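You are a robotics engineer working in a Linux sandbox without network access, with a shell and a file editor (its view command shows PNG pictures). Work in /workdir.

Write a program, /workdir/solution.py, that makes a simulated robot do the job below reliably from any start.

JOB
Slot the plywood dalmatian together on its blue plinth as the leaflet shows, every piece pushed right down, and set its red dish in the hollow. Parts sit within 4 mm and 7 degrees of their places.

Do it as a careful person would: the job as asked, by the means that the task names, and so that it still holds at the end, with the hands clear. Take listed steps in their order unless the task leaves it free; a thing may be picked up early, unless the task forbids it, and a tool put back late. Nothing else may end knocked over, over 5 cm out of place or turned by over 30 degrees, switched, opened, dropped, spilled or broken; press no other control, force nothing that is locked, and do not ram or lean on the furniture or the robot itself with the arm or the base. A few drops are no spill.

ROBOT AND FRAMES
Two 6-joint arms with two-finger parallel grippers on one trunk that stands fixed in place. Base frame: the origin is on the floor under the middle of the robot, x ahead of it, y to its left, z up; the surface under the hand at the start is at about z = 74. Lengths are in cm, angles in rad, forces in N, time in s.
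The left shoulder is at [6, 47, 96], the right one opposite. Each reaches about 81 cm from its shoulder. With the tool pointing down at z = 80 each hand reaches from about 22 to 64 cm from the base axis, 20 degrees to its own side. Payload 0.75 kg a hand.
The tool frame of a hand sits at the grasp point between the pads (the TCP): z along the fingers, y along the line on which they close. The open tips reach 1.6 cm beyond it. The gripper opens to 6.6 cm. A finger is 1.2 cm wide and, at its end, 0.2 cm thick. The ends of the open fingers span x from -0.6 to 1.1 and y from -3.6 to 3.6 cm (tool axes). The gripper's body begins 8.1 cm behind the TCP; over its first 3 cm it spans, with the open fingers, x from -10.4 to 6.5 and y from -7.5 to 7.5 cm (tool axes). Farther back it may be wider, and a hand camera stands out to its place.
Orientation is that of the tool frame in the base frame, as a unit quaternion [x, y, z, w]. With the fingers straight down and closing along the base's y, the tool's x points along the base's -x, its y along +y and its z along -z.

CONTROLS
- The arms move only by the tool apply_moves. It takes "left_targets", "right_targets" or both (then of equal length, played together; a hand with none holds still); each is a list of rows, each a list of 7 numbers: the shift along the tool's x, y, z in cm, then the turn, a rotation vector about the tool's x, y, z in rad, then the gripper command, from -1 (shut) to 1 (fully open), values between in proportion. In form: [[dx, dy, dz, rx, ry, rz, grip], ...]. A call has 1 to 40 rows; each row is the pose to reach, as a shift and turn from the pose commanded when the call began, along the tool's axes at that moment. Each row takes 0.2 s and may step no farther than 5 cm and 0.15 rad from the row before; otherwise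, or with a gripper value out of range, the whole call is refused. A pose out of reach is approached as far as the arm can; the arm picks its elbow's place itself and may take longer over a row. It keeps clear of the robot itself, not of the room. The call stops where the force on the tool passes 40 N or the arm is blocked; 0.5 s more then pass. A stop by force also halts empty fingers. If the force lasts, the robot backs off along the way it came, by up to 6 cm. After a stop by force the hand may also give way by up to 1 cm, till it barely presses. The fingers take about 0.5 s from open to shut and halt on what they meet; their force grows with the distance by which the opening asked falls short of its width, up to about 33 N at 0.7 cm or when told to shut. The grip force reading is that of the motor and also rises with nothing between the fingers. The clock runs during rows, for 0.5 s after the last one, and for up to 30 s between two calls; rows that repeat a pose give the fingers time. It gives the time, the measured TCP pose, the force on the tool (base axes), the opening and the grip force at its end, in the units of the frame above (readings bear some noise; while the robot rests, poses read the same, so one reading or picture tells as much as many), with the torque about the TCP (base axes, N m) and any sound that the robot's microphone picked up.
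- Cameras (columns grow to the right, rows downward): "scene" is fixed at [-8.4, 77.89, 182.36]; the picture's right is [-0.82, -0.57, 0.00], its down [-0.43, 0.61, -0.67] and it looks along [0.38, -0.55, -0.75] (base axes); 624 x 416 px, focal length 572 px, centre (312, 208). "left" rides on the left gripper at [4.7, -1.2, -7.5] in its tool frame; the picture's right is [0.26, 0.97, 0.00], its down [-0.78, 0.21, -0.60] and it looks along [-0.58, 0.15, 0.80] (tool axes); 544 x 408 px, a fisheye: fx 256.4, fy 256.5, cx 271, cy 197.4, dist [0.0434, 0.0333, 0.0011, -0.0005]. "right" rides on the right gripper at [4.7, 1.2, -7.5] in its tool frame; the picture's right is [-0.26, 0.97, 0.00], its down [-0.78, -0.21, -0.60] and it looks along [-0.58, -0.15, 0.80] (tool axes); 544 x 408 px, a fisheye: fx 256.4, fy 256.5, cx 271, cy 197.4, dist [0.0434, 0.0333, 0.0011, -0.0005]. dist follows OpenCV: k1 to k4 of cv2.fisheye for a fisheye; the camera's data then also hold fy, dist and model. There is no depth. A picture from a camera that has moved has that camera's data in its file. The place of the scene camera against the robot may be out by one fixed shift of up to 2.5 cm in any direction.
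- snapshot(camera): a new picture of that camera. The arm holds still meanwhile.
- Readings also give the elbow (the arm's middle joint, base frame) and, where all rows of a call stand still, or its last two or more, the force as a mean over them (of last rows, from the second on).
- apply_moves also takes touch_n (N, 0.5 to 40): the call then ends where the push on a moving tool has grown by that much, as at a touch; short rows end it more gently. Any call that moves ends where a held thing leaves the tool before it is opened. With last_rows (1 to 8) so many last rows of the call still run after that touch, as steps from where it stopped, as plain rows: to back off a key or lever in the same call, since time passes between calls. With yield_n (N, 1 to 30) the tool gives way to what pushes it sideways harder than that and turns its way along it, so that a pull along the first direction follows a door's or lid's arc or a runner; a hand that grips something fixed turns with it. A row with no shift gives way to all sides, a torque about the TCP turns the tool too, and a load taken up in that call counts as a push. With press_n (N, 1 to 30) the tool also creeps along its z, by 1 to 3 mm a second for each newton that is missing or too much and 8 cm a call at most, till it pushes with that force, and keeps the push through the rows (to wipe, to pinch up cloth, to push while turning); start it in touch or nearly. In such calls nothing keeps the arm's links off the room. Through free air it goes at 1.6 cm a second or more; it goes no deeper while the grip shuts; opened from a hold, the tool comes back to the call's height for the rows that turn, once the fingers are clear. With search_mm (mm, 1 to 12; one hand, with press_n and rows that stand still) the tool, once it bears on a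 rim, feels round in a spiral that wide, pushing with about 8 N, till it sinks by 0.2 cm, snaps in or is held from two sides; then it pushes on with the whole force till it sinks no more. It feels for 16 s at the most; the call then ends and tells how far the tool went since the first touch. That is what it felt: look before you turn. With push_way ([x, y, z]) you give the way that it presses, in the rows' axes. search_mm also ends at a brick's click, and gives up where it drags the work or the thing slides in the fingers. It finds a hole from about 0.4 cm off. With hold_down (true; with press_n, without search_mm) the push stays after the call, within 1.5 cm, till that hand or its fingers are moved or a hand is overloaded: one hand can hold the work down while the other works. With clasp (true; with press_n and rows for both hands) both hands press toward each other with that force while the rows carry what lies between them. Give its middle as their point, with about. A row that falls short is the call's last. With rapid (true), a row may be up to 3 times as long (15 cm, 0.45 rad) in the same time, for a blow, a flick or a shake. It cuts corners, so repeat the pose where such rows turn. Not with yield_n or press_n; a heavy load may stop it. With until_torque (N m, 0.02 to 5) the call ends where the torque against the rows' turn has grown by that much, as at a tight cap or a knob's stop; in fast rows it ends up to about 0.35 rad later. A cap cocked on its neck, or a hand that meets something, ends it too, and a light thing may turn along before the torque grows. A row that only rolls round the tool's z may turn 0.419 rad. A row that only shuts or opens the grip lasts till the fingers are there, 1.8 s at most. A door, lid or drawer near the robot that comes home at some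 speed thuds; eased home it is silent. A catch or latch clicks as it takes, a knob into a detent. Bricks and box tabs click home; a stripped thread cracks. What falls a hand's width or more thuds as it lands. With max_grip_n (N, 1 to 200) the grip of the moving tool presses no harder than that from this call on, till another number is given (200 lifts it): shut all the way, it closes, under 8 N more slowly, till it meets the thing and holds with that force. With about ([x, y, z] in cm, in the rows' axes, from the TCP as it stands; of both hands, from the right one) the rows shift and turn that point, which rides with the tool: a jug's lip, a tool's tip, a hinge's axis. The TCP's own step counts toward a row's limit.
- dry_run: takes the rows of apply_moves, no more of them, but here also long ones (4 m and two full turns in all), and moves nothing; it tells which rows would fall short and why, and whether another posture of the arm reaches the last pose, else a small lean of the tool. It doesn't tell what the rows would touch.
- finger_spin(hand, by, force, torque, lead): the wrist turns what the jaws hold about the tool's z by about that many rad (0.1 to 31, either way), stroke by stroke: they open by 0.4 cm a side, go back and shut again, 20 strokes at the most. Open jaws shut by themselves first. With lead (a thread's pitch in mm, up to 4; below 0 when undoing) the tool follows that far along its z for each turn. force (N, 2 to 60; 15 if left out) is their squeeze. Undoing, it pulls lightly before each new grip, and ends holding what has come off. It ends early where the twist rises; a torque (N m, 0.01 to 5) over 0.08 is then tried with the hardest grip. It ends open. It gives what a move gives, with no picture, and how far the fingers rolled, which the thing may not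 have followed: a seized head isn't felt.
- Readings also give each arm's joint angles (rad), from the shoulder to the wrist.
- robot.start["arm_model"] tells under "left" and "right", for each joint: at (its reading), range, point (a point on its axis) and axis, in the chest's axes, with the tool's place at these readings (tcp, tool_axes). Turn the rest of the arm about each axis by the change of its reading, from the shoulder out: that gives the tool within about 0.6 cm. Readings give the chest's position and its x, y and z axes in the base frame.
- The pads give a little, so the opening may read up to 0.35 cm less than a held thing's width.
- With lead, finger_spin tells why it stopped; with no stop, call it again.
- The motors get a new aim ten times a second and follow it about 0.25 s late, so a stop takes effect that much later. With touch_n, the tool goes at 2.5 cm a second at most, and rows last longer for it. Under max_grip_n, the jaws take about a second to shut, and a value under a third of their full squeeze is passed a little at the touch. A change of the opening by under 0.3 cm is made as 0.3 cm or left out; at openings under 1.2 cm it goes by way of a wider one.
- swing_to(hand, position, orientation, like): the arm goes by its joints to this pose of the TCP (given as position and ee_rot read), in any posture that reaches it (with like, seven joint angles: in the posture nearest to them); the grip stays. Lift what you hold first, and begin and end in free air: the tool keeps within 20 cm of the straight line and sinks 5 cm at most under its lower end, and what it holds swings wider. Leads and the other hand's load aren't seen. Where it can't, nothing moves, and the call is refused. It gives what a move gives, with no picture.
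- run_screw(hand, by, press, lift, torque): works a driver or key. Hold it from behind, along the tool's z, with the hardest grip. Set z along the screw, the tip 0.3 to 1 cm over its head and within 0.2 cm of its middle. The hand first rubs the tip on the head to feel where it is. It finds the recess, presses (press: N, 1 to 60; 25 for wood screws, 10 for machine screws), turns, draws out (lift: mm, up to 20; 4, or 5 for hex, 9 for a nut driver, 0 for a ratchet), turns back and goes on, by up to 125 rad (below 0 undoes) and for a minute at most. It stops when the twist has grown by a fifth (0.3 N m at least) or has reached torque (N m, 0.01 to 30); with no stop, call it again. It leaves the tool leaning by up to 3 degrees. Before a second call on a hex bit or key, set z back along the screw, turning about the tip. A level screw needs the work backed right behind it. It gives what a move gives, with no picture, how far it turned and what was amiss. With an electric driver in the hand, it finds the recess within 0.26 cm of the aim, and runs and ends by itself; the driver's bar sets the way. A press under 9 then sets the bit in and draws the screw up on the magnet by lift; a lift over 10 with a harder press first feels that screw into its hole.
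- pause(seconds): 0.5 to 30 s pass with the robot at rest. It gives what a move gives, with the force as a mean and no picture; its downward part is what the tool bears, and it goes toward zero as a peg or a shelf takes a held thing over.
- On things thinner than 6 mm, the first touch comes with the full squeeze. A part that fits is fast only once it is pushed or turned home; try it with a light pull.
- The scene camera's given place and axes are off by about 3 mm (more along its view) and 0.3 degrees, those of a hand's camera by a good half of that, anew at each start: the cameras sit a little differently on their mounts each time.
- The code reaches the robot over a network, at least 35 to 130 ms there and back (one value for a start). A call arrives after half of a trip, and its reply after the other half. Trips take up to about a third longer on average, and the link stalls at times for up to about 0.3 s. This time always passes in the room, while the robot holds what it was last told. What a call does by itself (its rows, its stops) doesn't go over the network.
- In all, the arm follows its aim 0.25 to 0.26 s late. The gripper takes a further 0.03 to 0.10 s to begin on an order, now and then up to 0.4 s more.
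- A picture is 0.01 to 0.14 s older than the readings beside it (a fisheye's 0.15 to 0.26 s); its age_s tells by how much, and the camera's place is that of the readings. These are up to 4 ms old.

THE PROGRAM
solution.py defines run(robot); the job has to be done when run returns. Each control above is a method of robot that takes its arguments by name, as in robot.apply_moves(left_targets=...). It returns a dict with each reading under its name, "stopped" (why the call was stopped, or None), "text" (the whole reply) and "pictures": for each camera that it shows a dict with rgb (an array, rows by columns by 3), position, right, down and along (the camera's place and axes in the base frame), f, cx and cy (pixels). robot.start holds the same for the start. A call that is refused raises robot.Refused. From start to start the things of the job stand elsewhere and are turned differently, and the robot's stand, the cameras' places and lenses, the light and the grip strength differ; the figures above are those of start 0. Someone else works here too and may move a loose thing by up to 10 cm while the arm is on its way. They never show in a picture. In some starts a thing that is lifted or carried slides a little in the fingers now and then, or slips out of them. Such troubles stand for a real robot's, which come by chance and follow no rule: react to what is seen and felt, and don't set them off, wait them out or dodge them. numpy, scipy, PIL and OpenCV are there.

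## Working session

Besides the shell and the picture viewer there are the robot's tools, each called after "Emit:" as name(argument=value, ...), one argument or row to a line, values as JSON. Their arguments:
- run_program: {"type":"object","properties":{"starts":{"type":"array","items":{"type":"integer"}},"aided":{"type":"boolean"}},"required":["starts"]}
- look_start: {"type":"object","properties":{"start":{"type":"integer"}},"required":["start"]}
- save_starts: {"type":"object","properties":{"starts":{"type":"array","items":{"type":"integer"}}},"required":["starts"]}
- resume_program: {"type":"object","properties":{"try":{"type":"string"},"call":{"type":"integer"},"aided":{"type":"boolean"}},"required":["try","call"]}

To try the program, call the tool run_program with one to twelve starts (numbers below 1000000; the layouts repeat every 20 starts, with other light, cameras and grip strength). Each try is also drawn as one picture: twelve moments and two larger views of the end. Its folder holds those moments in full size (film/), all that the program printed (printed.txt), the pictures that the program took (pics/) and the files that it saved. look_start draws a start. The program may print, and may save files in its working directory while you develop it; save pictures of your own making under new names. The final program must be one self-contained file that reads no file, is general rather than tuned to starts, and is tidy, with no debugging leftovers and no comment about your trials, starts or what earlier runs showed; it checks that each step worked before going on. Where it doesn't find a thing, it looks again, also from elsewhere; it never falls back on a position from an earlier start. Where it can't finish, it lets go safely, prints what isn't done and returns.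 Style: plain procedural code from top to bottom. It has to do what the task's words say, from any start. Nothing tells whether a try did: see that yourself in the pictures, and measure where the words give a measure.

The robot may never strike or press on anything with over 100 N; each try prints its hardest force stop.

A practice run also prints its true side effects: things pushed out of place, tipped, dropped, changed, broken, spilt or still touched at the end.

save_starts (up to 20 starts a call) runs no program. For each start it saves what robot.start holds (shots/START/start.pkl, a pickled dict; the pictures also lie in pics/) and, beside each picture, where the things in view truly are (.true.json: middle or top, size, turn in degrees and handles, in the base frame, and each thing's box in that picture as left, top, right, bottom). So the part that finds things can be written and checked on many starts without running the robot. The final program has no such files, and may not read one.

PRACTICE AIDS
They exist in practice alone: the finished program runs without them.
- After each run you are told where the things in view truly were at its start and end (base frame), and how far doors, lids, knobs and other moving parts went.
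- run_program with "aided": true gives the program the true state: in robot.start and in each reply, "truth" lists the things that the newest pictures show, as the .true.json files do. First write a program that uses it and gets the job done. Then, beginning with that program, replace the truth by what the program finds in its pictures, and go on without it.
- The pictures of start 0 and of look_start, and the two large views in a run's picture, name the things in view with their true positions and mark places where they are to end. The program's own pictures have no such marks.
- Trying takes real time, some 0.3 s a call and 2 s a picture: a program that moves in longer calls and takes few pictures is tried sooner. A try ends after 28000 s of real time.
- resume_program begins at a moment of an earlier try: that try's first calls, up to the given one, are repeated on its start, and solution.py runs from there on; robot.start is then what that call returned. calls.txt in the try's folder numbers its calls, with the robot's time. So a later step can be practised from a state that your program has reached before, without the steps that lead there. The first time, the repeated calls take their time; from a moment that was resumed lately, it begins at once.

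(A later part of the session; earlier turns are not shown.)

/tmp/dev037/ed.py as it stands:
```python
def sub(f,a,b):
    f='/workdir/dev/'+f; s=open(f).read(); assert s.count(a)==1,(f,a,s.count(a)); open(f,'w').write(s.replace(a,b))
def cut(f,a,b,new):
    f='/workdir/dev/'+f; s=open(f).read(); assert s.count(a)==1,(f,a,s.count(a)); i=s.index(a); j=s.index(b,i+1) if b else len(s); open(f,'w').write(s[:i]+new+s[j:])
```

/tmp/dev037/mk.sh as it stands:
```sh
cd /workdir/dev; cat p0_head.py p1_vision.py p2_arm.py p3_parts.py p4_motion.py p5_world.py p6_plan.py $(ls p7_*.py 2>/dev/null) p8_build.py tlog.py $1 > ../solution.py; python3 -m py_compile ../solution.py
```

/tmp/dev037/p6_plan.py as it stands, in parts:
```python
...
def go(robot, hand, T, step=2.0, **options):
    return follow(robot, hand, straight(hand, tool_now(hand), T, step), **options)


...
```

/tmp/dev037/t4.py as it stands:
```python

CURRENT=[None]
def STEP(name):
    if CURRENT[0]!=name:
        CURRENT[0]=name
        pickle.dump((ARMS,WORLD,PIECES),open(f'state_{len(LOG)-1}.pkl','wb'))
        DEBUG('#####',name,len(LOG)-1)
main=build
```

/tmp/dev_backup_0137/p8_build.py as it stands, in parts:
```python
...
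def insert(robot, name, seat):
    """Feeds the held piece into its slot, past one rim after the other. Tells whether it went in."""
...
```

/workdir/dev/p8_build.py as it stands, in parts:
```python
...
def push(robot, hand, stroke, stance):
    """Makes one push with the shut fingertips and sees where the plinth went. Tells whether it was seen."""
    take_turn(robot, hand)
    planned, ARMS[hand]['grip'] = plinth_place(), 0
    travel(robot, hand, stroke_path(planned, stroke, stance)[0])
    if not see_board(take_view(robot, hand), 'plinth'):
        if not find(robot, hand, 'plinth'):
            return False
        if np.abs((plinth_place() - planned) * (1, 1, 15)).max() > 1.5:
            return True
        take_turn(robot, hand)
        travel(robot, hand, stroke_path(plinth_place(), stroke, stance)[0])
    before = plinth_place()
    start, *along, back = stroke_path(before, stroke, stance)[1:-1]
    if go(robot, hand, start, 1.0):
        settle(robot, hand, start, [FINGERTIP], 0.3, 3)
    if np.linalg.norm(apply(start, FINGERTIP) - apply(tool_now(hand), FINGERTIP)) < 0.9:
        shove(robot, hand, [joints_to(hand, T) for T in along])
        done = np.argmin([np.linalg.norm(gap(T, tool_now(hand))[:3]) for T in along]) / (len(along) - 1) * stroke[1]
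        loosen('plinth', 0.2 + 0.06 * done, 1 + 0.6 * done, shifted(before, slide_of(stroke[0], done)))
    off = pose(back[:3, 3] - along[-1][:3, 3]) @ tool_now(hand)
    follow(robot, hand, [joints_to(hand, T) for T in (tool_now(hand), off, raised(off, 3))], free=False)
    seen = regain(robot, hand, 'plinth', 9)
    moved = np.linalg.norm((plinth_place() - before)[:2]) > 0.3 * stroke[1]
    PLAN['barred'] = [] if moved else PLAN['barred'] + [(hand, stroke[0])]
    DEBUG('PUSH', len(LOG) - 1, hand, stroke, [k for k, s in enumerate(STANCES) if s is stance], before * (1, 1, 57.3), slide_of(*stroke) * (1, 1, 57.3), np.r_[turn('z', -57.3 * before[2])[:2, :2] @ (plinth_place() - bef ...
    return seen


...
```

```bash
cd /workdir/dev; cat > /tmp/e3.py <<'EOF'
import sys; sys.path.insert(0,'/workdir/dev')
from ed import *
sub('p8_build.py',"    if go(robot, hand, start, 1.0):\n","    if go(robot, hand, start, 1.0, touch_n=18):\n")
EOF
python3 /tmp/e3.py; sh mk.sh t4.py; cat sum.sh; cat /tmp/fin.py; df -h /workdir | tail -1; du -sh /workdir/runs
```

```text
for d in /workdir/runs/$1_*; do echo "--- $d"; grep -E "${2:-=====|MISS|None|NOTE|Error|PUSH|FIND|FOUND|LOST|PUT|FAILED|STRAI|DONE}" $d/debug.txt | sed 's/np.float64//g' | cut -c1-${W:-190} | head -${N:-70}; done
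import glob,pickle,sys,numpy as np
for d in sorted(sum([glob.glob(f'/workdir/runs/{a}_*') for a in sys.argv[1:]],[])):
    try: L=pickle.load(open(d+'/log.pkl','rb'))
    except: continue
    last={}
    for t,r,c in L[-14:]:
        for x in r.get('truth',[]): last[x['name']]=x
    pl=[x for n,x in last.items() if 'plinth' in n]
    if not pl: continue
    p=pl[0]
    pts={n:np.array(x['centre']) for n,x in last.items()}
    # refine the plinth's yaw by its legs
    legs=[pts[n] for n in pts if 'legs' in n]
    a=np.radians(p['yaw'])
    out=[]
    for n,x in last.items():
        if 'plinth' in n or 'rack' in n or 'leaf' in n: continue
        v=np.array(x['centre'])-p['centre']
        u,w=v[0]*np.cos(a)+v[1]*np.sin(a),-v[0]*np.sin(a)+v[1]*np.cos(a)
        if any(k in n for k in ('head','ears','bone','collar','tail','backbone')): out.append(f"{n.split()[-1][:4]} {u:.2f} {w:+.2f} {x['centre'][2]} t{x['tilt']}")
    print(d[14:].ljust(13),' | '.join(sorted(out)))
/dev/vda        252G   16G   66G  19% /
13G	/workdir/runs
```

Emit:
run_program(
  starts=[136,125,133,118,139,140,141,142,144,145,146,147],
  aided=true,
)

```text
start 136: the program ran to its end; ended at 1289 s after 660 calls; force stops 0; side effects: none; picture: runs/038_start136/film.png
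truly, at the start (base frame, cm): blue dog plinth middle [49.2, -3.9, 75.4], turned 178.0 degrees; hind legs middle [56.8, 38.7, 80.7], turned -90.0 degrees; front legs middle [56.8, 30.5, 80.7], turned -90.0 degrees; rump middle [56.8, 23.3, 77.9], turned -90.0 degrees; large rib middle [49.3, 38.7, 78.2], turned -90.0 degrees; small rib middle [49.3, 30.7, 77.4], turned -90.0 degrees; large rib middle [49.3, 23.5, 78.2], turned -90.0 degrees; black ears middle [41.8, 38.7, 77.3], turned -90.0 degrees; large rib middle [41.8, 30.5, 78.2], turned -90.0 degrees; small rib middle [41.8, 23.3, 77.4], turned -90.0 degrees; backbone middle [56.8, -31.8, 78.4], turned -92.0 degrees; dog head middle [49.5, -25.3, 78.5], turned -92.0 degrees; dog tail middle [49.3, -33.7, 78.5], turned -92.0 degrees; red collar middle [49.1, -40.0, 77.7], turned -92.0 degrees; plywood bone middle [42.0, -25.1, 76.7], turned -92.0 degrees; toy dog dish middle [42.6, -36.3, 76.4], turned -92.0 degrees
truly, at the end (base frame, cm): blue dog plinth middle [34.1, 0.4, 75.4], turned 78.0 degrees; hind legs middle [35.5, 7.1, 81.1], turned -12.0 degrees; front legs middle [32.8, -5.8, 81.1], turned -12.0 degrees; rump middle [36.0, 9.2, 85.3], turned -12.0 degrees; large rib middle [33.3, -3.7, 84.8], turned 168.0 degrees; small rib middle [34.6, 2.8, 85.2], turned -12.0 degrees; large rib middle [33.7, -1.5, 84.8], turned -12.0 degrees; black ears middle [32.3, -8.5, 94.2], turned 168.0 degrees; large rib middle [34.2, 0.6, 84.8], turned 168.0 degrees; small rib middle [35.1, 4.9, 85.2], turned -12.0 degrees; backbone middle [34.0, 0.0, 86.0], turned 78.0 degrees; dog head middle [31.9, -10.0, 92.5], turned 78.0 degrees; dog tail middle [36.1, 9.7, 89.1], turned 78.0 degrees; red collar middle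 [32.3, -8.2, 89.1], turned 168.0 degrees; plywood bone middle [31.5, -12.2, 93.5], turned 168.0 degrees; toy dog dish middle [35.1, -11.2, 77.4], turned -15.0 degrees
The dog is built and its dish is set.

start 125: the program ran to its end; ended at 942 s after 481 calls; force stops 0; side effects: none; picture: runs/038_start125/film.png
truly, at the start (base frame, cm): blue dog plinth middle [43.3, 2.6, 75.4], turned 10.0 degrees; hind legs middle [51.8, 43.7, 80.7], turned -90.0 degrees; front legs middle [51.8, 35.5, 80.7], turned -90.0 degrees; rump middle [51.8, 28.3, 77.9], turned -90.0 degrees; large rib middle [44.3, 43.6, 78.2], turned -90.0 degrees; small rib middle [44.3, 35.7, 77.4], turned -90.0 degrees; large rib middle [44.3, 28.4, 78.2], turned -90.0 degrees; black ears middle [36.8, 43.7, 77.3], turned -90.0 degrees; large rib middle [36.8, 35.4, 78.2], turned -90.0 degrees; small rib middle [36.8, 28.3, 77.4], turned -90.0 degrees; backbone middle [52.5, -26.8, 78.4], turned -93.0 degrees; dog head middle [45.3, -20.2, 78.5], turned -93.0 degrees; dog tail middle [44.9, -28.6, 78.5], turned -93.0 degrees; red collar middle [44.6, -34.8, 77.7], turned -93.0 degrees; plywood bone middle [37.8, -19.8, 76.7], turned -93.0 degrees; toy dog dish middle [38.2, -31.0, 76.4], turned -93.0 degrees
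truly, at the end (base frame, cm): blue dog plinth middle [37.3, -3.3, 75.4], turned 27.0 degrees; hind legs middle [43.4, -0.3, 81.1], turned 117.0 degrees; front legs middle [31.6, -6.2, 81.1], turned -63.0 degrees; rump middle [45.3, 0.7, 85.3], turned -63.0 degrees; large rib middle [33.5, -5.3, 84.8], turned 117.0 degrees; small rib middle [39.5, -2.3, 85.2], turned 116.0 degrees; large rib middle [35.5, -4.3, 84.8], turned 116.0 degrees; black ears middle [29.2, -7.6, 94.2], turned 116.0 degrees; large rib middle [37.5, -3.3, 84.8], turned -63.0 degrees; small rib middle [41.4, -1.3, 85.2], turned 116.0 degrees; backbone middle [37.0, -3.5, 86.0], turned 27.0 degrees; dog head middle [27.9, -8.2, 92.5], turned 27.0 degrees; dog tail middle [45.8, 0.8, 89.1], turned 27.0 degrees; red collar middle [29.5, -7.3, 89.1], turned -63.0 degrees; plywood bone middle [25.9, -9.3, 93.5], turned -64.0 degrees; toy dog dish middle [28.7, -11.4, 77.4], turned 49.0 degrees
The dog is built and its dish is set.

start 133: the program ran to its end; ended at 1134 s after 581 calls; force stops 0; side effects: none; picture: runs/038_start133/film.png
truly, at the start (base frame, cm): blue dog plinth middle [39.3, 9.3, 75.4], turned -106.0 degrees; hind legs middle [46.8, 48.7, 80.7], turned -90.0 degrees; front legs middle [46.8, 40.5, 80.7], turned -90.0 degrees; rump middle [46.8, 33.3, 77.9], turned -90.0 degrees; large rib middle [39.3, 48.6, 78.2], turned -90.0 degrees; small rib middle [39.3, 40.7, 77.4], turned -90.0 degrees; large rib middle [39.3, 33.4, 78.2], turned -90.0 degrees; black ears middle [31.8, 48.7, 77.3], turned -90.0 degrees; large rib middle [31.8, 40.4, 78.2], turned -90.0 degrees; small rib middle [31.8, 33.3, 77.4], turned -90.0 degrees; backbone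 middle [48.3, -21.3, 78.4], turned -86.0 degrees; dog head middle [40.5, -15.6, 78.5], turned -86.0 degrees; dog tail middle [41.0, -23.9, 78.5], turned -86.0 degrees; red collar middle [41.4, -30.2, 77.7], turned -86.0 degrees; plywood bone middle [33.0, -16.0, 76.7], turned -86.0 degrees; toy dog dish middle [34.6, -27.1, 76.4], turned -86.0 degrees
truly, at the end (base frame, cm): blue dog plinth middle [33.5, -1.9, 75.4], turned 2.0 degrees; hind legs middle [40.3, -1.7, 81.1], turned -88.0 degrees; front legs middle [27.2, -2.1, 81.1], turned 92.0 degrees; rump middle [42.5, -1.6, 85.3], turned 92.0 degrees; large rib middle [29.3, -2.1, 84.8], turned 92.0 degrees; small rib middle [35.9, -1.8, 85.2], turned 90.0 degrees; large rib middle [31.5, -2.0, 84.8], turned 93.0 degrees; black ears middle [31.6, 48.7, 77.3], turned -90.0 degrees; large rib middle [33.7, -1.9, 84.8], turned 92.0 degrees; small rib middle [38.1, -1.7, 85.2], turned 92.0 degrees; backbone middle [33.1, -1.9, 86.0], turned 2.0 degrees; dog head middle [22.9, -2.4, 92.5], turned 3.0 degrees; dog tail middle [43.0, -1.6, 89.1], turned 2.0 degrees; red collar middle [24.8, -2.3, 89.2], turned -88.0 degrees; plywood bone middle [32.9, -16.1, 76.7], turned -86.0 degrees; toy dog dish middle [22.4, -5.7, 77.4], turned 109.0 degrees
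Not done: collar, head, bone, ears

start 118: the program ran to its end; ended at 1211 s after 635 calls; force stops 0; side effects: none; picture: runs/038_start118/film.png
truly, at the start (base frame, cm): blue dog plinth middle [37.4, 9.4, 75.4], turned -91.0 degrees; hind legs middle [47.3, 48.7, 80.7], turned -89.0 degrees; front legs middle [47.5, 40.5, 80.7], turned -89.0 degrees; rump middle [47.6, 33.3, 77.9], turned -89.0 degrees; large rib middle [39.8, 48.5, 78.2], turned -89.0 degrees; small rib middle [40.0, 40.5, 77.4], turned -89.0 degrees; large rib middle [40.1, 33.3, 78.2], turned -89.0 degrees; black ears middle [32.3, 48.5, 77.3], turned -89.0 degrees; large rib middle [32.5, 40.2, 78.2], turned -89.0 degrees; small rib middle [32.6, 33.0, 77.4], turned -89.0 degrees; backbone middle [47.7, -19.5, 78.4], turned -84.0 degrees; dog head middle [39.6, -14.1, 78.5], turned -84.0 degrees; dog tail middle [40.4, -22.5, 78.5], turned -84.0 degrees; red collar middle [41.0, -28.7, 77.7], turned -84.0 degrees; plywood bone middle [32.1, -14.8, 76.7], turned -84.0 degrees; toy dog dish middle [34.1, -25.9, 76.4], turned -84.0 degrees
truly, at the end (base frame, cm): blue dog plinth middle [32.5, -2.0, 75.4], turned 5.0 degrees; hind legs middle [39.3, -1.4, 81.1], turned -85.0 degrees; front legs middle [26.2, -2.6, 81.1], turned 95.0 degrees; rump middle [41.5, -1.2, 85.3], turned 95.0 degrees; large rib middle [28.3, -2.4, 84.8], turned 95.0 degrees; small rib middle [34.9, -1.8, 85.2], turned 95.0 degrees; large rib middle [30.5, -2.2, 84.8], turned 95.0 degrees; black ears middle [23.4, -2.7, 94.2], turned 96.0 degrees; large rib middle [32.7, -2.0, 84.8], turned 95.0 degrees; small rib middle [37.1, -1.6, 85.2], turned 95.0 degrees; backbone middle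 [32.1, -2.1, 86.0], turned 5.0 degrees; dog head middle [21.9, -2.9, 92.5], turned 6.0 degrees; dog tail middle [42.0, -1.2, 89.1], turned 5.0 degrees; red collar middle [23.8, -2.8, 89.2], turned -84.0 degrees; plywood bone middle [19.6, -3.1, 93.5], turned -84.0 degrees; toy dog dish middle [21.7, -6.4, 77.4], turned 114.0 degrees
The dog is built and its dish is set.

start 139: the program ran to its end; ended at 1335 s after 674 calls; force stops 0; side effects: none; picture: runs/038_start139/film.png
truly, at the start (base frame, cm): blue dog plinth middle [43.6, 10.0, 75.4], turned -62.0 degrees; hind legs middle [56.8, 48.7, 80.7], turned -90.0 degrees; front legs middle [56.8, 40.5, 80.7], turned -90.0 degrees; rump middle [56.8, 33.3, 77.9], turned -90.0 degrees; large rib middle [49.3, 48.7, 78.2], turned -90.0 degrees; small rib middle [49.3, 40.7, 77.4], turned -90.0 degrees; large rib middle [49.3, 33.5, 78.2], turned -90.0 degrees; black ears middle [41.8, 48.7, 77.3], turned -90.0 degrees; large rib middle [41.8, 40.5, 78.2], turned -90.0 degrees; small rib middle [41.8, 33.3, 77.4], turned -90.0 degrees; backbone middle [57.7, -20.3, 78.4], turned -89.0 degrees; dog head middle [50.1, -14.2, 78.5], turned -89.0 degrees; dog tail middle [50.3, -22.6, 78.5], turned -89.0 degrees; red collar middle [50.4, -28.9, 77.7], turned -89.0 degrees; plywood bone middle [42.6, -14.4, 76.7], turned -89.0 degrees; toy dog dish middle [43.7, -25.6, 76.4], turned -89.0 degrees
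truly, at the end (base frame, cm): blue dog plinth middle [40.9, -1.3, 75.3], turned 6.0 degrees; hind legs middle [47.6, -0.6, 81.1], turned 96.0 degrees; front legs middle [34.5, -1.9, 81.0], turned -84.0 degrees; rump middle [49.8, -0.4, 85.3], turned -84.0 degrees; large rib middle [36.6, -1.7, 84.7], turned 96.0 degrees; small rib middle [43.2, -1.1, 85.1], turned 96.0 degrees; large rib middle [38.8, -1.5, 84.7], turned -84.0 degrees; black ears middle [31.7, -2.2, 94.1], turned 96.0 degrees; large rib middle [41.0, -1.3, 84.7], turned 95.0 degrees; small rib middle [45.4, -0.9, 85.1], turned 96.0 degrees; backbone middle [40.4, -1.3, 85.9], turned 6.0 degrees; dog head middle [30.2, -2.4, 92.3], turned 6.0 degrees; dog tail middle [50.2, -0.3, 89.1], turned 6.0 degrees; red collar middle [32.1, -2.1, 89.0], turned -84.0 degrees; plywood bone middle [27.9, -2.6, 93.3], turned -84.0 degrees; toy dog dish middle [30.1, -5.7, 77.2], turned 34.0 degrees
The dog is built and its dish is set.

start 140: the program ran to its end; ended at 1073 s after 558 calls; force stops 0; side effects: none; picture: runs/038_start140/film.png
truly, at the start (base frame, cm): blue dog plinth middle [44.3, 3.9, 75.4], turned -140.0 degrees; hind legs middle [51.8, 43.7, 80.7], turned -90.0 degrees; front legs middle [51.8, 35.5, 80.7], turned -90.0 degrees; rump middle [51.8, 28.3, 77.9], turned -90.0 degrees; large rib middle [44.3, 43.7, 78.2], turned -90.0 degrees; small rib middle [44.3, 35.7, 77.4], turned -90.0 degrees; large rib middle [44.3, 28.5, 78.2], turned -90.0 degrees; black ears middle [36.8, 43.7, 77.3], turned -90.0 degrees; large rib middle [36.8, 35.5, 78.2], turned -90.0 degrees; small rib middle [36.8, 28.3, 77.4], turned -90.0 degrees; backbone middle [52.9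, -26.5, 78.4], turned -92.0 degrees; dog head middle [45.6, -19.9, 78.5], turned -92.0 degrees; dog tail middle [45.3, -28.3, 78.5], turned -92.0 degrees; red collar middle [45.0, -34.6, 77.7], turned -92.0 degrees; plywood bone middle [38.1, -19.6, 76.7], turned -92.0 degrees; toy dog dish middle [38.6, -30.9, 76.4], turned -92.0 degrees
truly, at the end (base frame, cm): blue dog plinth middle [29.2, 2.2, 75.4], turned 83.0 degrees; hind legs middle [30.1, 9.0, 81.1], turned -7.0 degrees; front legs middle [28.4, -4.1, 81.1], turned 173.0 degrees; rump middle [30.3, 11.2, 85.3], turned -7.0 degrees; large rib middle [28.7, -1.9, 84.8], turned 173.0 degrees; small rib middle [29.5, 4.7, 85.2], turned -7.0 degrees; large rib middle [28.9, 0.3, 84.8], turned 173.0 degrees; black ears middle [28.0, -6.7, 94.2], turned 173.0 degrees; large rib middle [29.2, 2.5, 84.8], turned 173.0 degrees; small rib middle [29.8, 6.9, 85.2], turned -7.0 degrees; backbone middle [29.2, 1.9, 86.0], turned 83.0 degrees; dog head middle [27.8, -8.3, 92.5], turned 82.0 degrees; dog tail middle [30.4, 11.7, 89.1], turned 84.0 degrees; red collar middle [28.1, -6.4, 89.2], turned 172.0 degrees; plywood bone middle [27.5, -10.5, 93.5], turned 172.0 degrees; toy dog dish middle [31.1, -9.3, 77.4], turned -15.0 degrees
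The dog is built and its dish is set.

start 141: the program ran to its end; ended at 1197 s after 598 calls; force stops 0; side effects: none; picture: runs/038_start141/film.png
truly, at the start (base frame, cm): blue dog plinth middle [38.1, 12.3, 75.4], turned -87.0 degrees; hind legs middle [46.8, 48.7, 80.7], turned -90.0 degrees; front legs middle [46.8, 40.5, 80.7], turned -90.0 degrees; rump middle [46.8, 33.3, 77.9], turned -90.0 degrees; large rib middle [39.3, 48.7, 78.2], turned -90.0 degrees; small rib middle [39.3, 40.7, 77.4], turned -90.0 degrees; large rib middle [39.3, 33.5, 78.2], turned -90.0 degrees; black ears middle [31.8, 48.7, 77.3], turned -90.0 degrees; large rib middle [31.8, 40.5, 78.2], turned -90.0 degrees; small rib middle [31.8, 33.3, 77.4], turned -90.0 degrees; backbone middle [50.4, -19.3, 78.4], turned -90.0 degrees; dog head middle [42.9, -13.1, 78.5], turned -90.0 degrees; dog tail middle [42.9, -21.5, 78.5], turned -90.0 degrees; red collar middle [42.9, -27.8, 77.7], turned -90.0 degrees; plywood bone middle [35.4, -13.1, 76.7], turned -90.0 degrees; toy dog dish middle [36.3, -24.3, 76.4], turned -90.0 degrees
truly, at the end (base frame, cm): blue dog plinth middle [32.5, 0.4, 75.4], turned 11.0 degrees; hind legs middle [39.1, 1.8, 81.1], turned 101.0 degrees; front legs middle [26.2, -0.8, 81.1], turned 101.0 degrees; rump middle [41.3, 2.2, 85.3], turned 101.0 degrees; large rib middle [28.3, -0.4, 84.8], turned 101.0 degrees; small rib middle [34.8, 0.9, 85.2], turned 101.0 degrees; large rib middle [30.5, 0.1, 84.8], turned 101.0 degrees; black ears middle [23.5, -1.3, 94.2], turned -79.0 degrees; large rib middle [32.6, 0.5, 84.8], turned 101.0 degrees; small rib middle [37.0, 1.3, 85.2], turned 101.0 degrees; backbone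 middle [32.1, 0.4, 86.0], turned 11.0 degrees; dog head middle [22.0, -1.6, 92.5], turned 11.0 degrees; dog tail middle [41.8, 2.3, 89.1], turned 11.0 degrees; red collar middle [23.9, -1.3, 89.2], turned -79.0 degrees; plywood bone middle [19.8, -2.0, 93.5], turned -78.0 degrees; toy dog dish middle [22.1, -5.0, 77.4], turned 119.0 degrees
The dog is built and its dish is set.

start 142: the program ran to its end; ended at 1093 s after 554 calls; force stops 0; side effects: ply rump is still touched; ply spine is still touched; picture: runs/038_start142/film.png
truly, at the start (base frame, cm): blue dog plinth middle [49.5, 0.3, 75.4], turned -98.0 degrees; hind legs middle [56.8, 38.7, 80.7], turned -90.0 degrees; front legs middle [56.8, 30.5, 80.7], turned -90.0 degrees; rump middle [56.8, 23.3, 77.9], turned -90.0 degrees; large rib middle [49.3, 38.6, 78.2], turned -90.0 degrees; small rib middle [49.3, 30.7, 77.4], turned -90.0 degrees; large rib middle [49.3, 23.4, 78.2], turned -90.0 degrees; black ears middle [41.8, 38.7, 77.3], turned -90.0 degrees; large rib middle [41.8, 30.4, 78.2], turned -90.0 degrees; small rib middle [41.8, 23.3, 77.4], turned -90.0 degrees; backbone middle [57.7, -30.4, 78.4], turned -89.0 degrees; dog head middle [50.1, -24.3, 78.5], turned -89.0 degrees; dog tail middle [50.3, -32.7, 78.5], turned -89.0 degrees; red collar middle [50.4, -39.0, 77.7], turned -89.0 degrees; plywood bone middle [42.6, -24.5, 76.7], turned -89.0 degrees; toy dog dish middle [43.7, -35.7, 76.4], turned -89.0 degrees
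truly, at the end (base frame, cm): blue dog plinth middle [42.0, -0.4, 75.4], turned 15.0 degrees; hind legs middle [43.9, 0.9, 77.0], turned -95.0 degrees; front legs middle [30.0, 4.2, 76.0], turned -83.0 degrees; rump middle [27.4, 39.0, 108.9], turned 2.0 degrees; large rib middle [28.0, 26.0, 106.3], turned -170.0 degrees; small rib middle [27.7, 32.5, 107.6], turned -169.0 degrees; large rib middle [27.8, 28.2, 106.6], turned 10.0 degrees; black ears middle [41.4, 38.9, 77.3], turned -91.0 degrees; large rib middle [27.7, 30.4, 106.9], turned 10.0 degrees; small rib middle [27.6, 34.7, 107.9], turned 11.0 degrees; backbone middle [28.4, 29.7, 107.8], turned 95.0 degrees; dog head middle [50.1, -24.4, 78.5], turned -89.0 degrees; dog tail middle [50.2, -32.7, 78.5], turned -89.0 degrees; red collar middle [30.9, 21.2, 109.2], turned 11.0 degrees; plywood bone middle [42.6, -24.5, 76.7], turned -89.0 degrees; toy dog dish middle [32.2, -6.6, 77.4], turned -50.0 degrees
Not done: tail, head, bone, ears

start 144: the program ran to its end; ended at 1114 s after 580 calls; force stops 0; side effects: none; picture: runs/038_start144/film.png
truly, at the start (base frame, cm): blue dog plinth middle [47.6, 11.5, 75.4], turned -98.0 degrees; hind legs middle [51.8, 48.7, 80.7], turned -90.0 degrees; front legs middle [51.8, 40.5, 80.7], turned -90.0 degrees; rump middle [51.8, 33.3, 77.9], turned -90.0 degrees; large rib middle [44.3, 48.7, 78.2], turned -90.0 degrees; small rib middle [44.3, 40.7, 77.4], turned -90.0 degrees; large rib middle [44.3, 33.5, 78.2], turned -90.0 degrees; black ears middle [36.8, 48.7, 77.3], turned -90.0 degrees; large rib middle [36.8, 40.5, 78.2], turned -90.0 degrees; small rib middle [36.8, 33.3, 77.4], turned -90.0 degrees; backbone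 middle [55.1, -20.2, 78.4], turned -83.0 degrees; dog head middle [46.9, -14.9, 78.5], turned -83.0 degrees; dog tail middle [47.9, -23.3, 78.5], turned -83.0 degrees; plywood bone middle [39.5, -15.8, 76.7], turned -83.0 degrees; toy dog dish middle [41.7, -26.8, 76.4], turned -83.0 degrees; backbone holder middle [46.8, -21.2, 75.2], turned -83.0 degrees
truly, at the end (base frame, cm): blue dog plinth middle [35.6, -1.6, 75.3], turned 0.0 degrees; hind legs middle [42.3, -1.5, 81.1], turned 90.0 degrees; front legs middle [29.1, -1.5, 81.0], turned -90.0 degrees; rump middle [44.5, -1.5, 85.3], turned 90.0 degrees; large rib middle [31.3, -1.5, 84.7], turned 90.0 degrees; small rib middle [37.9, -1.5, 85.1], turned -90.0 degrees; large rib middle [33.5, -1.5, 84.7], turned 90.0 degrees; black ears middle [26.3, -1.6, 94.1], turned 90.0 degrees; large rib middle [35.7, -1.5, 84.7], turned 90.0 degrees; small rib middle [40.1, -1.5, 85.1], turned 90.0 degrees; backbone middle [35.1, -1.5, 85.9], turned 0.0 degrees; dog head middle [24.8, -1.6, 92.3], turned 0.0 degrees; dog tail middle [44.9, -1.5, 89.1], turned 0.0 degrees; red collar middle [26.7, -1.6, 89.0], turned -90.0 degrees; plywood bone middle [22.5, -1.6, 93.3], turned -90.0 degrees; toy dog dish middle [24.4, -4.8, 77.2], turned 82.0 degrees
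The dog is built and its dish is set.

start 145: the program ran to its end; ended at 1118 s after 563 calls; force stops 0; side effects: none; picture: runs/038_start145/film.png
truly, at the start (base frame, cm): blue dog plinth middle [43.3, 2.6, 75.4], turned 10.0 degrees; hind legs middle [51.8, 43.7, 80.7], turned -90.0 degrees; front legs middle [51.8, 35.5, 80.7], turned -90.0 degrees; rump middle [51.8, 28.3, 77.9], turned -90.0 degrees; large rib middle [44.3, 43.7, 78.2], turned -90.0 degrees; small rib middle [44.3, 35.7, 77.4], turned -90.0 degrees; large rib middle [44.3, 28.5, 78.2], turned -90.0 degrees; black ears middle [36.8, 43.7, 77.3], turned -90.0 degrees; large rib middle [36.8, 35.5, 78.2], turned -90.0 degrees; small rib middle [36.8, 28.3, 77.4], turned -90.0 degrees; backbone middle [52.5, -26.7, 78.4], turned -93.0 degrees; dog head middle [45.3, -20.1, 78.5], turned -93.0 degrees; dog tail middle [44.9, -28.5, 78.5], turned -93.0 degrees; red collar middle [44.6, -34.8, 77.7], turned -93.0 degrees; plywood bone middle [37.9, -19.8, 76.7], turned -93.0 degrees; toy dog dish middle [38.2, -31.0, 76.4], turned -93.0 degrees
truly, at the end (base frame, cm): blue dog plinth middle [38.0, -2.6, 75.4], turned 26.0 degrees; hind legs middle [44.1, 0.4, 81.1], turned 116.0 degrees; front legs middle [32.2, -5.4, 81.1], turned -64.0 degrees; rump middle [46.1, 1.3, 85.3], turned -64.0 degrees; large rib middle [34.2, -4.4, 84.8], turned -64.0 degrees; small rib middle [40.2, -1.5, 85.2], turned 115.0 degrees; large rib middle [36.2, -3.5, 84.8], turned 116.0 degrees; black ears middle [29.9, -6.7, 94.2], turned 116.0 degrees; large rib middle [38.2, -2.5, 84.8], turned 116.0 degrees; small rib middle [42.2, -0.6, 85.2], turned 116.0 degrees; backbone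 middle [37.7, -2.8, 86.0], turned 26.0 degrees; dog head middle [28.5, -7.3, 92.5], turned 26.0 degrees; dog tail middle [46.6, 1.5, 89.1], turned 26.0 degrees; red collar middle [30.1, -6.4, 89.1], turned -64.0 degrees; plywood bone middle [26.5, -8.3, 93.5], turned -65.0 degrees; toy dog dish middle [29.4, -10.4, 77.4], turned 33.0 degrees
The dog is built and its dish is set.

start 146: the program ran to its end; ended at 1020 s after 542 calls; force stops 0; side effects: none; picture: runs/038_start146/film.png
truly, at the start (base frame, cm): blue dog plinth middle [42.3, 2.1, 75.4], turned -161.0 degrees; hind legs middle [51.8, 43.7, 80.7], turned -90.0 degrees; front legs middle [51.8, 35.5, 80.7], turned -90.0 degrees; rump middle [51.8, 28.3, 77.9], turned -90.0 degrees; large rib middle [44.3, 43.6, 78.2], turned -90.0 degrees; small rib middle [44.3, 35.7, 77.4], turned -90.0 degrees; large rib middle [44.3, 28.4, 78.2], turned -90.0 degrees; black ears middle [36.8, 43.7, 77.3], turned -90.0 degrees; large rib middle [36.8, 35.4, 78.2], turned -90.0 degrees; small rib middle [36.8, 28.3, 77.4], turned -90.0 degrees; backbone middle [54.0, -25.8, 78.4], turned -90.0 degrees; dog head middle [46.6, -19.6, 78.5], turned -90.0 degrees; dog tail middle [46.5, -28.0, 78.5], turned -90.0 degrees; red collar middle [46.5, -34.3, 77.7], turned -90.0 degrees; plywood bone middle [39.1, -19.6, 76.7], turned -90.0 degrees; toy dog dish middle [39.9, -30.8, 76.4], turned -90.0 degrees
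truly, at the end (base frame, cm): blue dog plinth middle [35.8, -4.1, 75.3], turned -174.0 degrees; hind legs middle [29.0, -4.8, 81.0], turned -84.0 degrees; front legs middle [42.1, -3.5, 81.1], turned 96.0 degrees; rump middle [26.7, -5.0, 85.2], turned -85.0 degrees; large rib middle [39.9, -3.7, 84.7], turned 96.0 degrees; small rib middle [33.3, -4.4, 85.1], turned 96.0 degrees; large rib middle [37.7, -4.0, 84.7], turned 96.0 degrees; black ears middle [44.7, -3.2, 94.2], turned 96.0 degrees; large rib middle [35.5, -4.2, 84.7], turned -84.0 degrees; small rib middle [31.1, -4.6, 85.1], turned 96.0 degrees; backbone middle [36.1, -4.1, 85.9], turned -174.0 degrees; dog head middle [46.2, -3.0, 92.5], turned -174.0 degrees; dog tail middle [26.2, -5.0, 88.9], turned -175.0 degrees; red collar middle [44.4, -3.3, 89.1], turned -84.0 degrees; plywood bone middle [48.5, -2.8, 93.5], turned -84.0 degrees; toy dog dish middle [46.5, 0.2, 77.4], turned -28.0 degrees
The dog is built and its dish is set.

start 147: the program ran to its end; ended at 1848 s after 896 calls; force stops 0; side effects: none; picture: runs/038_start147/film.png
truly, at the start (base frame, cm): blue dog plinth middle [44.4, 4.7, 75.4], turned -22.0 degrees; hind legs middle [51.8, 43.7, 80.7], turned -90.0 degrees; front legs middle [51.8, 35.5, 80.7], turned -90.0 degrees; rump middle [51.8, 28.3, 77.9], turned -90.0 degrees; large rib middle [44.3, 43.6, 78.2], turned -90.0 degrees; small rib middle [44.3, 35.7, 77.4], turned -90.0 degrees; large rib middle [44.3, 28.4, 78.2], turned -90.0 degrees; black ears middle [36.8, 43.7, 77.3], turned -90.0 degrees; large rib middle [36.8, 35.4, 78.2], turned -90.0 degrees; small rib middle [36.8, 28.3, 77.4], turned -90.0 degrees; backbone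 middle [53.7, -30.8, 78.4], turned -109.0 degrees; dog head middle [48.6, -22.5, 78.5], turned -109.0 degrees; dog tail middle [45.9, -30.5, 78.5], turned -109.0 degrees; red collar middle [43.9, -36.4, 77.7], turned -109.0 degrees; plywood bone middle [41.5, -20.2, 76.7], turned -109.0 degrees; toy dog dish middle [38.7, -31.1, 76.4], turned -109.0 degrees
truly, at the end (base frame, cm): blue dog plinth middle [37.1, -4.5, 75.4], turned 26.0 degrees; hind legs middle [43.6, -1.3, 81.1], turned 116.0 degrees; front legs middle [31.1, -5.6, 82.3], turned -70.0 degrees; rump middle [46.0, -0.5, 85.2], turned -71.0 degrees; large rib middle [33.5, -4.7, 85.7], turned 109.0 degrees; small rib middle [39.7, -2.6, 85.6], turned 109.0 degrees; large rib middle [35.5, -4.0, 85.6], turned 109.0 degrees; black ears middle [36.4, 43.8, 77.3], turned -91.0 degrees; large rib middle [37.6, -3.3, 85.4], turned 109.0 degrees; small rib middle [41.8, -1.9, 85.4], turned 109.0 degrees; backbone middle [37.2, -3.5, 86.6], turned 19.0 degrees; dog tail middle [46.7, -0.2, 88.9], turned 20.0 degrees; red collar middle [29.5, -6.1, 90.5], turned -71.0 degrees; plywood bone middle [41.2, -20.2, 76.7], turned -109.0 degrees; toy dog dish middle [28.6, -12.4, 77.4], turned 54.0 degrees; rib holder middle [43.0, 36.5, 75.2], turned -91.0 degrees
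Not done: dish, hind legs, head, bone, ears
```

```bash
cd /workdir; N=40 W=170 sh dev/sum.sh 038 "MISS|NOT HOME|BESIDE|CANNOT|AMISS|TIGHT|FELT|STRAIGHTEN|PUT BACK|LOST|FAILED|FIND|dog None|NOTE|NO GRASP|DONE|Error"
```

```text
--- /workdir/runs/038_start118
NOTE 114 stopped in row 2 (right hand): the force on the tool changed by as much as was asked; the commanded pose now lies on the row's line, as far along as the tool got
FELT 0.48 [0.1  0.11 0.15]
NOT HOME 0.58
MISS 0.58
BESIDE
MISS 1.49
MISS 1.45
  AMISS head #549 0.89 [ 0.11  0.02  0.12  2.37 -0.16 -0.34]
STRAIGHTEN ears [-0.14  0.18  0.15  0.09 -0.14  1.71] 0.69 False [1.79 3.79 0.  ]
  AMISS head #554 0.93 [ 0.19  0.    0.13  2.34 -0.14 -0.08]
  AMISS bone #554 0.74 [ 0.23  0.   -0.21  0.01 -0.09 -1.25]
  AMISS head #562 0.80 [ 0.21  0.15  0.13  1.91  1.07 -0.66]
STRAIGHTEN ears [-0.26  0.14  0.26  0.43  2.12  1.83] 0.97 False [1.79 3.79 0.  ]
  AMISS collar #574 0.90 [-0.    0.22 -0.22 -1.61  0.6  -2.95]
  AMISS head #574 0.82 [ 0.26  0.18  0.1   3.64  0.4  -1.17]
STRAIGHTEN ears [-0.33  0.19  0.31  0.66  7.04  3.53] 1.23 False [1.79 3.79 0.  ]
  AMISS head #580 0.84 [ 0.28  0.    0.09  3.68 -0.64 -1.21]
  RECEIVER AMISS #584
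  AMISS head #589 0.94 [ 0.06  0.02  0.13  3.66  0.51 -0.59]
STRAIGHTEN head [ 0.06  0.02  0.13  3.66  0.51 -0.59] 1.09 False [3.19 6.09 0.  ]
STRAIGHTEN ears [-0.34  0.    0.23  0.52 -0.31  1.83] 1.03 False [1.79 3.79 0.  ]
DONE [] 1210.50
--- /workdir/runs/038_start125
DONE [] 942.40
--- /workdir/runs/038_start133
NOT HOME 0.42
MISS 0.42
NOTE 123 stopped in row 2 (right hand): the force on the tool changed by as much as was asked; the commanded pose now lies on the row's line, as far along as the tool got
FELT 0.49 [ 0.13 -0.06 -0.21]
MISS 1.83
MISS 1.76
MISS 2.69
MISS 2.82
MISS 2.68
MISS 2.70
  AMISS backbone #270 0.97 [ 0.28  0.    0.06  0.03  0.62 -0.06]
MISS 2.77
  AMISS backbone #274 0.98 [ 0.29  0.    0.05  0.02  0.5  -0.15]
MISS 2.83
  AMISS backbone #289 0.98 [0.23 0.02 0.08 1.26 1.6  0.02]
  AMISS backbone #296 0.78 [0.33 0.   0.05 0.37 0.12 0.28]
STRAIGHTEN backbone [0.33 0.   0.05 0.37 0.12 0.28] 0.85 False [0.06 3.6  0.  ]
MISS 1.93
  AMISS collar #546 0.90 [-0.05  0.   -0.35  0.01  0.91 -1.33]
  AMISS backbone #551 0.29 43.25
  AMISS collar #551 0.75 [-0.13  0.   -0.42 -0.73 -0.2  -1.57]
  AMISS collar #561 0.27 75.76
  AMISS collar #565 0.05 68.42
  AMISS collar #570 0.30 51.04
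  AMISS collar #574 0.10 107.59
  AMISS collar #576 0.04 141.37
  AMISS collar #578 0.03 118.61
  AMISS collar #580 0.13 103.03
FAILED collar None False
DONE ['collar', 'head', 'bone', 'ears'] 1133.50
--- /workdir/runs/038_start136
FIND plinth [37.1  -0.48 71.63]
NOTE 172 stopped in row 2 (right hand): it sank and bears again, or is held from two sides; the commanded pose is now the measured one ['stopped in row 2 (right hand): it
FELT 0.41 [ 0.02 -0.08  0.1 ]
MISS 1.78
STRAIGHTEN head [-0.05  0.24  0.03  0.06 -0.35 -1.08] 0.62 False [1.21 5.39 0.  ]
  AMISS backbone #551 0.92 [ 0.35  0.   -0.02  0.46 -0.06  0.05]
  AMISS large rib a #551 0.92 [ 0.02  0.    0.33 -0.16 -0.57 -0.  ]
  AMISS large rib b #551 0.93 [-0.01  0.01 -0.31  0.29  0.55 -0.04]
  AMISS collar #551 0.99 [ 0.01  0.    0.33 -1.15  0.05  0.47]
  AMISS head #616 0.90 [0.07 0.02 0.11 3.91 0.39 0.04]
  AMISS bone #616 0.98 [-0.31  0.02  0.06 -0.19 -0.53  2.6 ]
STRAIGHTEN ears [-0.25  0.23  0.07 -0.58 -0.5   2.75] 0.87 False [2.35 3.58 0.  ]
  AMISS head #622 0.95 [0.09 0.02 0.11 2.96 0.46 0.  ]
  AMISS head #627 0.92 [0.   0.03 0.08 2.85 0.72 0.16]
  AMISS head #636 0.99 [ 0.    0.05  0.12  6.67  0.11 -0.54]
  AMISS bone #636 0.63 [-0.38  0.04  0.03  0.5   0.13  3.96]
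STRAIGHTEN head [ 0.    0.05  0.12  6.67  0.11 -0.54] 1.63 False [3.04 6.1  0.  ]
DONE [] 1288.50
--- /workdir/runs/038_start139
FIND plinth [ 38.6    2.28 358.54]
FIND plinth [ 39.78   1.98 361.34]
NOTE 107 stopped in row 1 (right hand): the force on the tool changed by as much as was asked; the commanded pose now lies on the row's line, as far along as the tool got
FELT 0.69 [-0.23  0.08 -0.09]
PUT BACK backbone
NOTE 184 stopped in row 10 (right hand): the force on the tool changed by as much as was asked; the commanded pose now lies on the row's line, as far along as the tool go
LOST backbone 187 [ 56.27 -20.9   87.27]
  AMISS backbone #188 0.01 215.14
  AMISS backbone #190 0.04 278.90
  AMISS backbone #192 0.01 183.18
  AMISS backbone #194 0.01 225.72
MISS 2.79
MISS 2.82
MISS 3.02
MISS 1.98
MISS 1.49
MISS 1.48
MISS 1.85
NOTE 561 None ['right hand out of reach, approached as far as the arm can: row 26 (row 26: the arm is stretched; short by 0.4 cm and 0.052 rad)']
MISS 0.74
MISS 1.01
MISS 0.45
DONE [] 1334.80
--- /workdir/runs/038_start140
MISS 1.32
DONE [] 1072.70
--- /workdir/runs/038_start141
MISS 3.16
  AMISS backbone #233 0.97 [ 0.07  0.03  0.12 -0.11  2.13 -0.29]
  RECEIVER AMISS #233
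  AMISS head #519 0.96 [ 0.1   0.02  0.13  2.03  0.53 -0.16]
STRAIGHTEN ears [ 0.1   0.19 -0.12 -0.12  0.41 -1.24] 0.61 False [-1.79  3.79  0.  ]
  AMISS head #525 0.85 [0.22 0.   0.17 2.86 0.44 0.04]
  AMISS bone #525 0.83 [ 0.31  0.   -0.23  0.27  0.81 -1.6 ]
  AMISS head #532 0.92 [ 0.23  0.12  0.13  4.66  1.47 -0.53]
STRAIGHTEN ears [ 0.39  0.15 -0.27 -0.53  1.33 -4.41] 1.25 False [-1.79  3.79  0.  ]
  AMISS head #539 0.70 [ 0.23  0.04  0.11  3.72  0.77 -0.22]
  AMISS head #542 0.32 80.70
  RECEIVER AMISS #542
  AMISS collar #552 0.66 [-0.06  0.24 -0.21 -2.13  0.06 -0.14]
  AMISS head #552 0.81 [ 0.22  0.24 -0.05  0.25  0.52 -0.23]
  AMISS bone #552 0.92 [ 0.11  0.17 -0.31 -1.03  0.7  -0.5 ]
STRAIGHTEN ears [ 0.02  0.16 -0.3  -0.79  7.45 -0.01] 1.07 False [-1.79  3.79  0.  ]
  AMISS bone #559 0.78 [ 0.26  0.   -0.26 -0.26  3.12 -0.49]
  AMISS head #562 0.89 [0.12 0.05 0.03 1.46 2.83 0.15]
  AMISS bone #562 0.75 [ 0.3   0.   -0.13 -0.32  2.6  -1.06]
  AMISS head #568 0.98 [ 0.07  0.01  0.13  4.72  2.13 -0.23]
  AMISS bone #568 0.80 [ 0.43  0.01 -0.08 -0.4   1.24 -2.83]
STRAIGHTEN head [ 0.07  0.01  0.13  4.72  2.13 -0.23] 1.60 False [3.34 6.05 0.  ]
DONE [] 1196.60
--- /workdir/runs/038_start142
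FIND plinth [ 41.01  -1.16 300.3 ]
MISS 3.86
MISS 0.72
MISS 1.11
FIND plinth [ 42.87  -7.36 355.11]
NOTE 525 None ['left hand out of reach, approached as far as the arm can: row 9 (row 9: the arm is stretched; short by 0.7 cm and 0.0 rad)']
FAILED tail right rack False
DONE ['tail', 'head', 'bone', 'ears'] 1093.10
--- /workdir/runs/038_start144
MISS 3.59
STRAIGHTEN head [ 0.01  0.    0.15  3.48  0.4  -1.02] 1.13 False [1.36 5.4  0.  ]
  AMISS head #528 0.96 [ 0.02  0.01  0.12  2.42  0.67 -0.11]
  AMISS head #530 0.95 [-0.03  0.    0.16  3.7   1.22 -0.8 ]
  AMISS bone #530 0.77 [ 0.39  0.    0.04 -1.11  0.41 -1.76]
STRAIGHTEN head [-0.03  0.    0.16  3.7   1.22 -0.8 ] 1.35 False [1.36 5.4  0.  ]
DONE [] 1113.70
--- /workdir/runs/038_start145
MISS 1.10
STRAIGHTEN ears [ 0.1   0.17  0.19  0.34  0.2  -0.24] 0.69 False [1.79 3.79 0.  ]
  AMISS head #502 0.82 [ 0.22  0.22  0.12  2.28 -0.05 -1.08]
  AMISS bone #502 0.96 [ 0.24  0.32 -0.3  -0.68 -0.24 -2.86]
STRAIGHTEN ears [-0.31  0.24  0.25  0.29  0.29  2.91] 1.16 False [1.79 3.79 0.  ]
  AMISS head #507 0.86 [ 0.26  0.09  0.12  1.09 -0.75 -0.48]
  AMISS bone #507 1.00 [ 0.15  0.13 -0.34 -0.49 -0.53 -1.23]
  AMISS head #518 0.91 [ 0.28  0.05  0.12  1.63 -0.05 -0.72]
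  AMISS bone #518 0.93 [ 0.16  0.12 -0.32 -0.47 -0.21 -1.58]
STRAIGHTEN ears [-0.17  0.09  0.33  0.63  0.52  1.12] 0.94 False [1.79 3.79 0.  ]
  AMISS head #534 0.91 [ 0.08  0.   -0.13 -1.47 -0.66 -0.49]
  AMISS head #537 0.90 [ 0.1   0.12 -0.21 -1.67  0.07  0.12]
STRAIGHTEN head [ 0.1   0.12 -0.21 -1.67  0.07  0.12] 0.94 False [3.19 6.09 0.  ]
DONE [] 1118.00
--- /workdir/runs/038_start146
NOTE 107 stopped in row 2 (right hand): it sank and bears again, or is held from two sides; the commanded pose is now the measured one ['stopped in row 2 (right hand): it
FELT 0.44 [-0.21 -0.07  0.05]
MISS 2.02
MISS 2.02
MISS 1.95
DONE [] 1020.20
--- /workdir/runs/038_start147
FIND plinth [ 44.08   5.02 338.56]
NOTE 92 stopped in row 2 (right hand): it sank and bears again, or is held from two sides; the commanded pose is now the measured one ['stopped in row 2 (right hand): it 
FELT 0.49 [-0.08  0.05 -0.3 ]
MISS 0.91
MISS 1.92
MISS 1.88
MISS 2.88
MISS 2.79
MISS 2.80
MISS 2.41
MISS 1.57
MISS 1.52
MISS 1.58
MISS 1.41
  AMISS backbone #486 0.90 [ 0.11  0.    0.02  0.23 -2.9  -0.34]
MISS 1.47
  AMISS backbone #493 0.89 [ 0.04  0.    0.01  0.05 -2.86 -0.36]
  dog None #520
FIND plinth [ 36.75  -4.02 386.5 ]
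  dog None #528
FIND plinth [ 37.24  -2.82 380.16]
  dog None #534
FIND plinth [ 37.88  -2.55 378.98]
PUT BACK tail
MISS 1.26
MISS 1.16
MISS 1.14
MISS 1.11
MISS 1.13
MISS 0.75
  dog None #589
FIND plinth [ 37.7   -2.56 380.  ]
  dog None #597
FIND plinth [ 37.45  -2.73 379.75]
  dog None #603
FIND plinth [ 37.55  -2.71 380.02]
PUT BACK tail
MISS 1.30
MISS 1.25
MISS 1.27
```

```bash
cd /workdir; awk '/##### rump/,0' runs/038_start142/debug.txt | sed 's/np.float64//g' | cut -c1-230 | head -70
```

```text
##### rump 467
===== rump (30, 7.4, array([-1.44,  4.75,  0.  ])) 895.40 468
rack #471 [199/204] 0.95 False
at grip [-0.1  -0.11  0.11  0.6  -0.2   0.15]
opening 0.29
  held #477 [51/55] 0 0.93 [ 0.02  0.   -0.04  0.24  0.06  0.07]
  held #479 [56/58] 0 0.96 [ 0.01 -0.01 -0.    0.06 -0.18 -0.07]
  dog #479 [895/1020] [[-0.14 -0.06 -0.05]] [[-0.09 -0.06  4.18]] [0.92]
  held #481 [59/60] 0 0.98 [ 0.01 -0.01  0.   -0.   -0.35 -0.11]
  dog #481 [943/1061] [[-0.16 -0.05 -0.05]] [[0.09 0.11 3.62]] [0.97]
settled 3.55 [[ 0.12 -0.01  3.79]] 485
down 2.83 [[ 0.02 -0.02  3.06]] [2.1, -2.5, 1.6]
down 2.10 [[ 0.08 -0.08  2.47]] [2.0, -0.7, 2.1]
  held #488 [48/48] 0 0.99 [ 0.03 -0.01  0.   -0.03 -0.42  0.  ]
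down 1.57 [[ 0.06 -0.22  1.94]] [-0.4, -1.0, 1.5]
  held #489 [49/49] 0 0.99 [ 0.04 -0.02  0.   -0.04 -0.46  0.11]
  dog #489 [845/1010] [[-0.12 -0.06 -0.04]] [[-0.15 -0.26  1.88]] [0.91]
settled 2.10 [[-0.02 -0.04  2.  ]] 491
down 1.40 [[-0.12  0.    1.52]] [-1.2, 0.9, 2.1]
down 0.70 [[ 0.05 -0.05  0.99]] [0.6, -2.1, 2.1]
  held #494 [61/63] 0.03 0.95 [-0.04 -0.45 -0.03  0.11 -0.02 -0.37]
down 0.09 [[ 0.2  -0.11  0.01]] [1.7, -0.6, 1.8]
down 0.00 [[ 0.07 -0.18 -0.1 ]] [4.3, -5.2, -0.7]
press [[-0.02 -0.1  -0.12]] [6.9, -6.8, 1.7]
  held #497 [60/61] 0 0.98 [-0.03 -0.46 -0.03  0.18 -0.04 -0.35]
  dog #497 [684/830] [[-0.15 -0.06 -0.08]] [[-0.14 -0.13 -0.09]] [0.9]
relaxed [[ 0.07 -0.07  0.18]] [-7.2, 7.0, -0.4]
placed #503 [1041/1173] 0.95 [ 0.12  0.02  0.04  0.07 -0.79  0.1 ]
##### tail 503
   shove [ 0.15 -0.12  0.24] [ 0.58 -0.6 ] [-5.0, 3.0, 1.3]
   shove [-0.07 -0.16 -0.17] [ 0.65 -0.97] [-9.5, 9.4, 7.7]
   shove [-0.16 -0.1  -0.2 ] [ 0.38 -1.01] [-5.7, 5.4, 2.1]
   shove [-0.11 -0.03 -0.2 ] [ 0.14 -0.93] [-5.7, 4.9, 2.8]
   shove [-0.06  0.04 -0.19] [-0.1  -0.71] [-5.9, 6.2, 3.3]
   shove [-0.12 -0.06 -0.19] [-0.31 -0.68] [-6.6, 5.9, 4.8]
   shove [-0.21 -0.07 -0.17] [-0.74 -0.54] [-6.4, 6.7, 4.9]
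   shove [-0.31 -0.19 -0.16] [-1.21 -0.6 ] [-6.5, 7.7, 3.9]
   shove [-0.38 -0.27 -0.17] [-1.74 -0.74] [-6.5, 7.5, 3.2]
   shove [-0.29 -0.19 -0.17] [-2.16 -0.81] [-7.2, 9.4, 5.0]
   shove [-0.27 -0.17 -0.22] [-2.55 -0.84] [-7.7, 10.4, 5.1]
   shove [-0.32 -0.09 -0.43] [-3.21 -0.52] [-6.9, 9.8, 6.1]
   shove [-0.35  0.13 -0.35] [-4.36  0.52] [12.0, -2.9, 3.3]
   shove [-0.18  0.07 -0.38] [-4.95  1.06] [2.2, 3.2, 2.7]
FIND plinth [ 42.87  -7.36 355.11]
NOTE 525 None ['left hand out of reach, approached as far as the arm can: row 9 (row 9: the arm is stretched; short by 0.7 cm and 0.0 rad)']
PUSH 553 left ((7, 6.5, 90), (7.5)) [4] [ 42.11   0.05 376.62] [ -1.39  -7.33 -21.51] [ -1.39  -7.32 -21.51] [2.36]
===== tail None 1086.60 554
FAILED tail right rack False
DONE ['tail', 'head', 'bone', 'ears'] 1093.10
```

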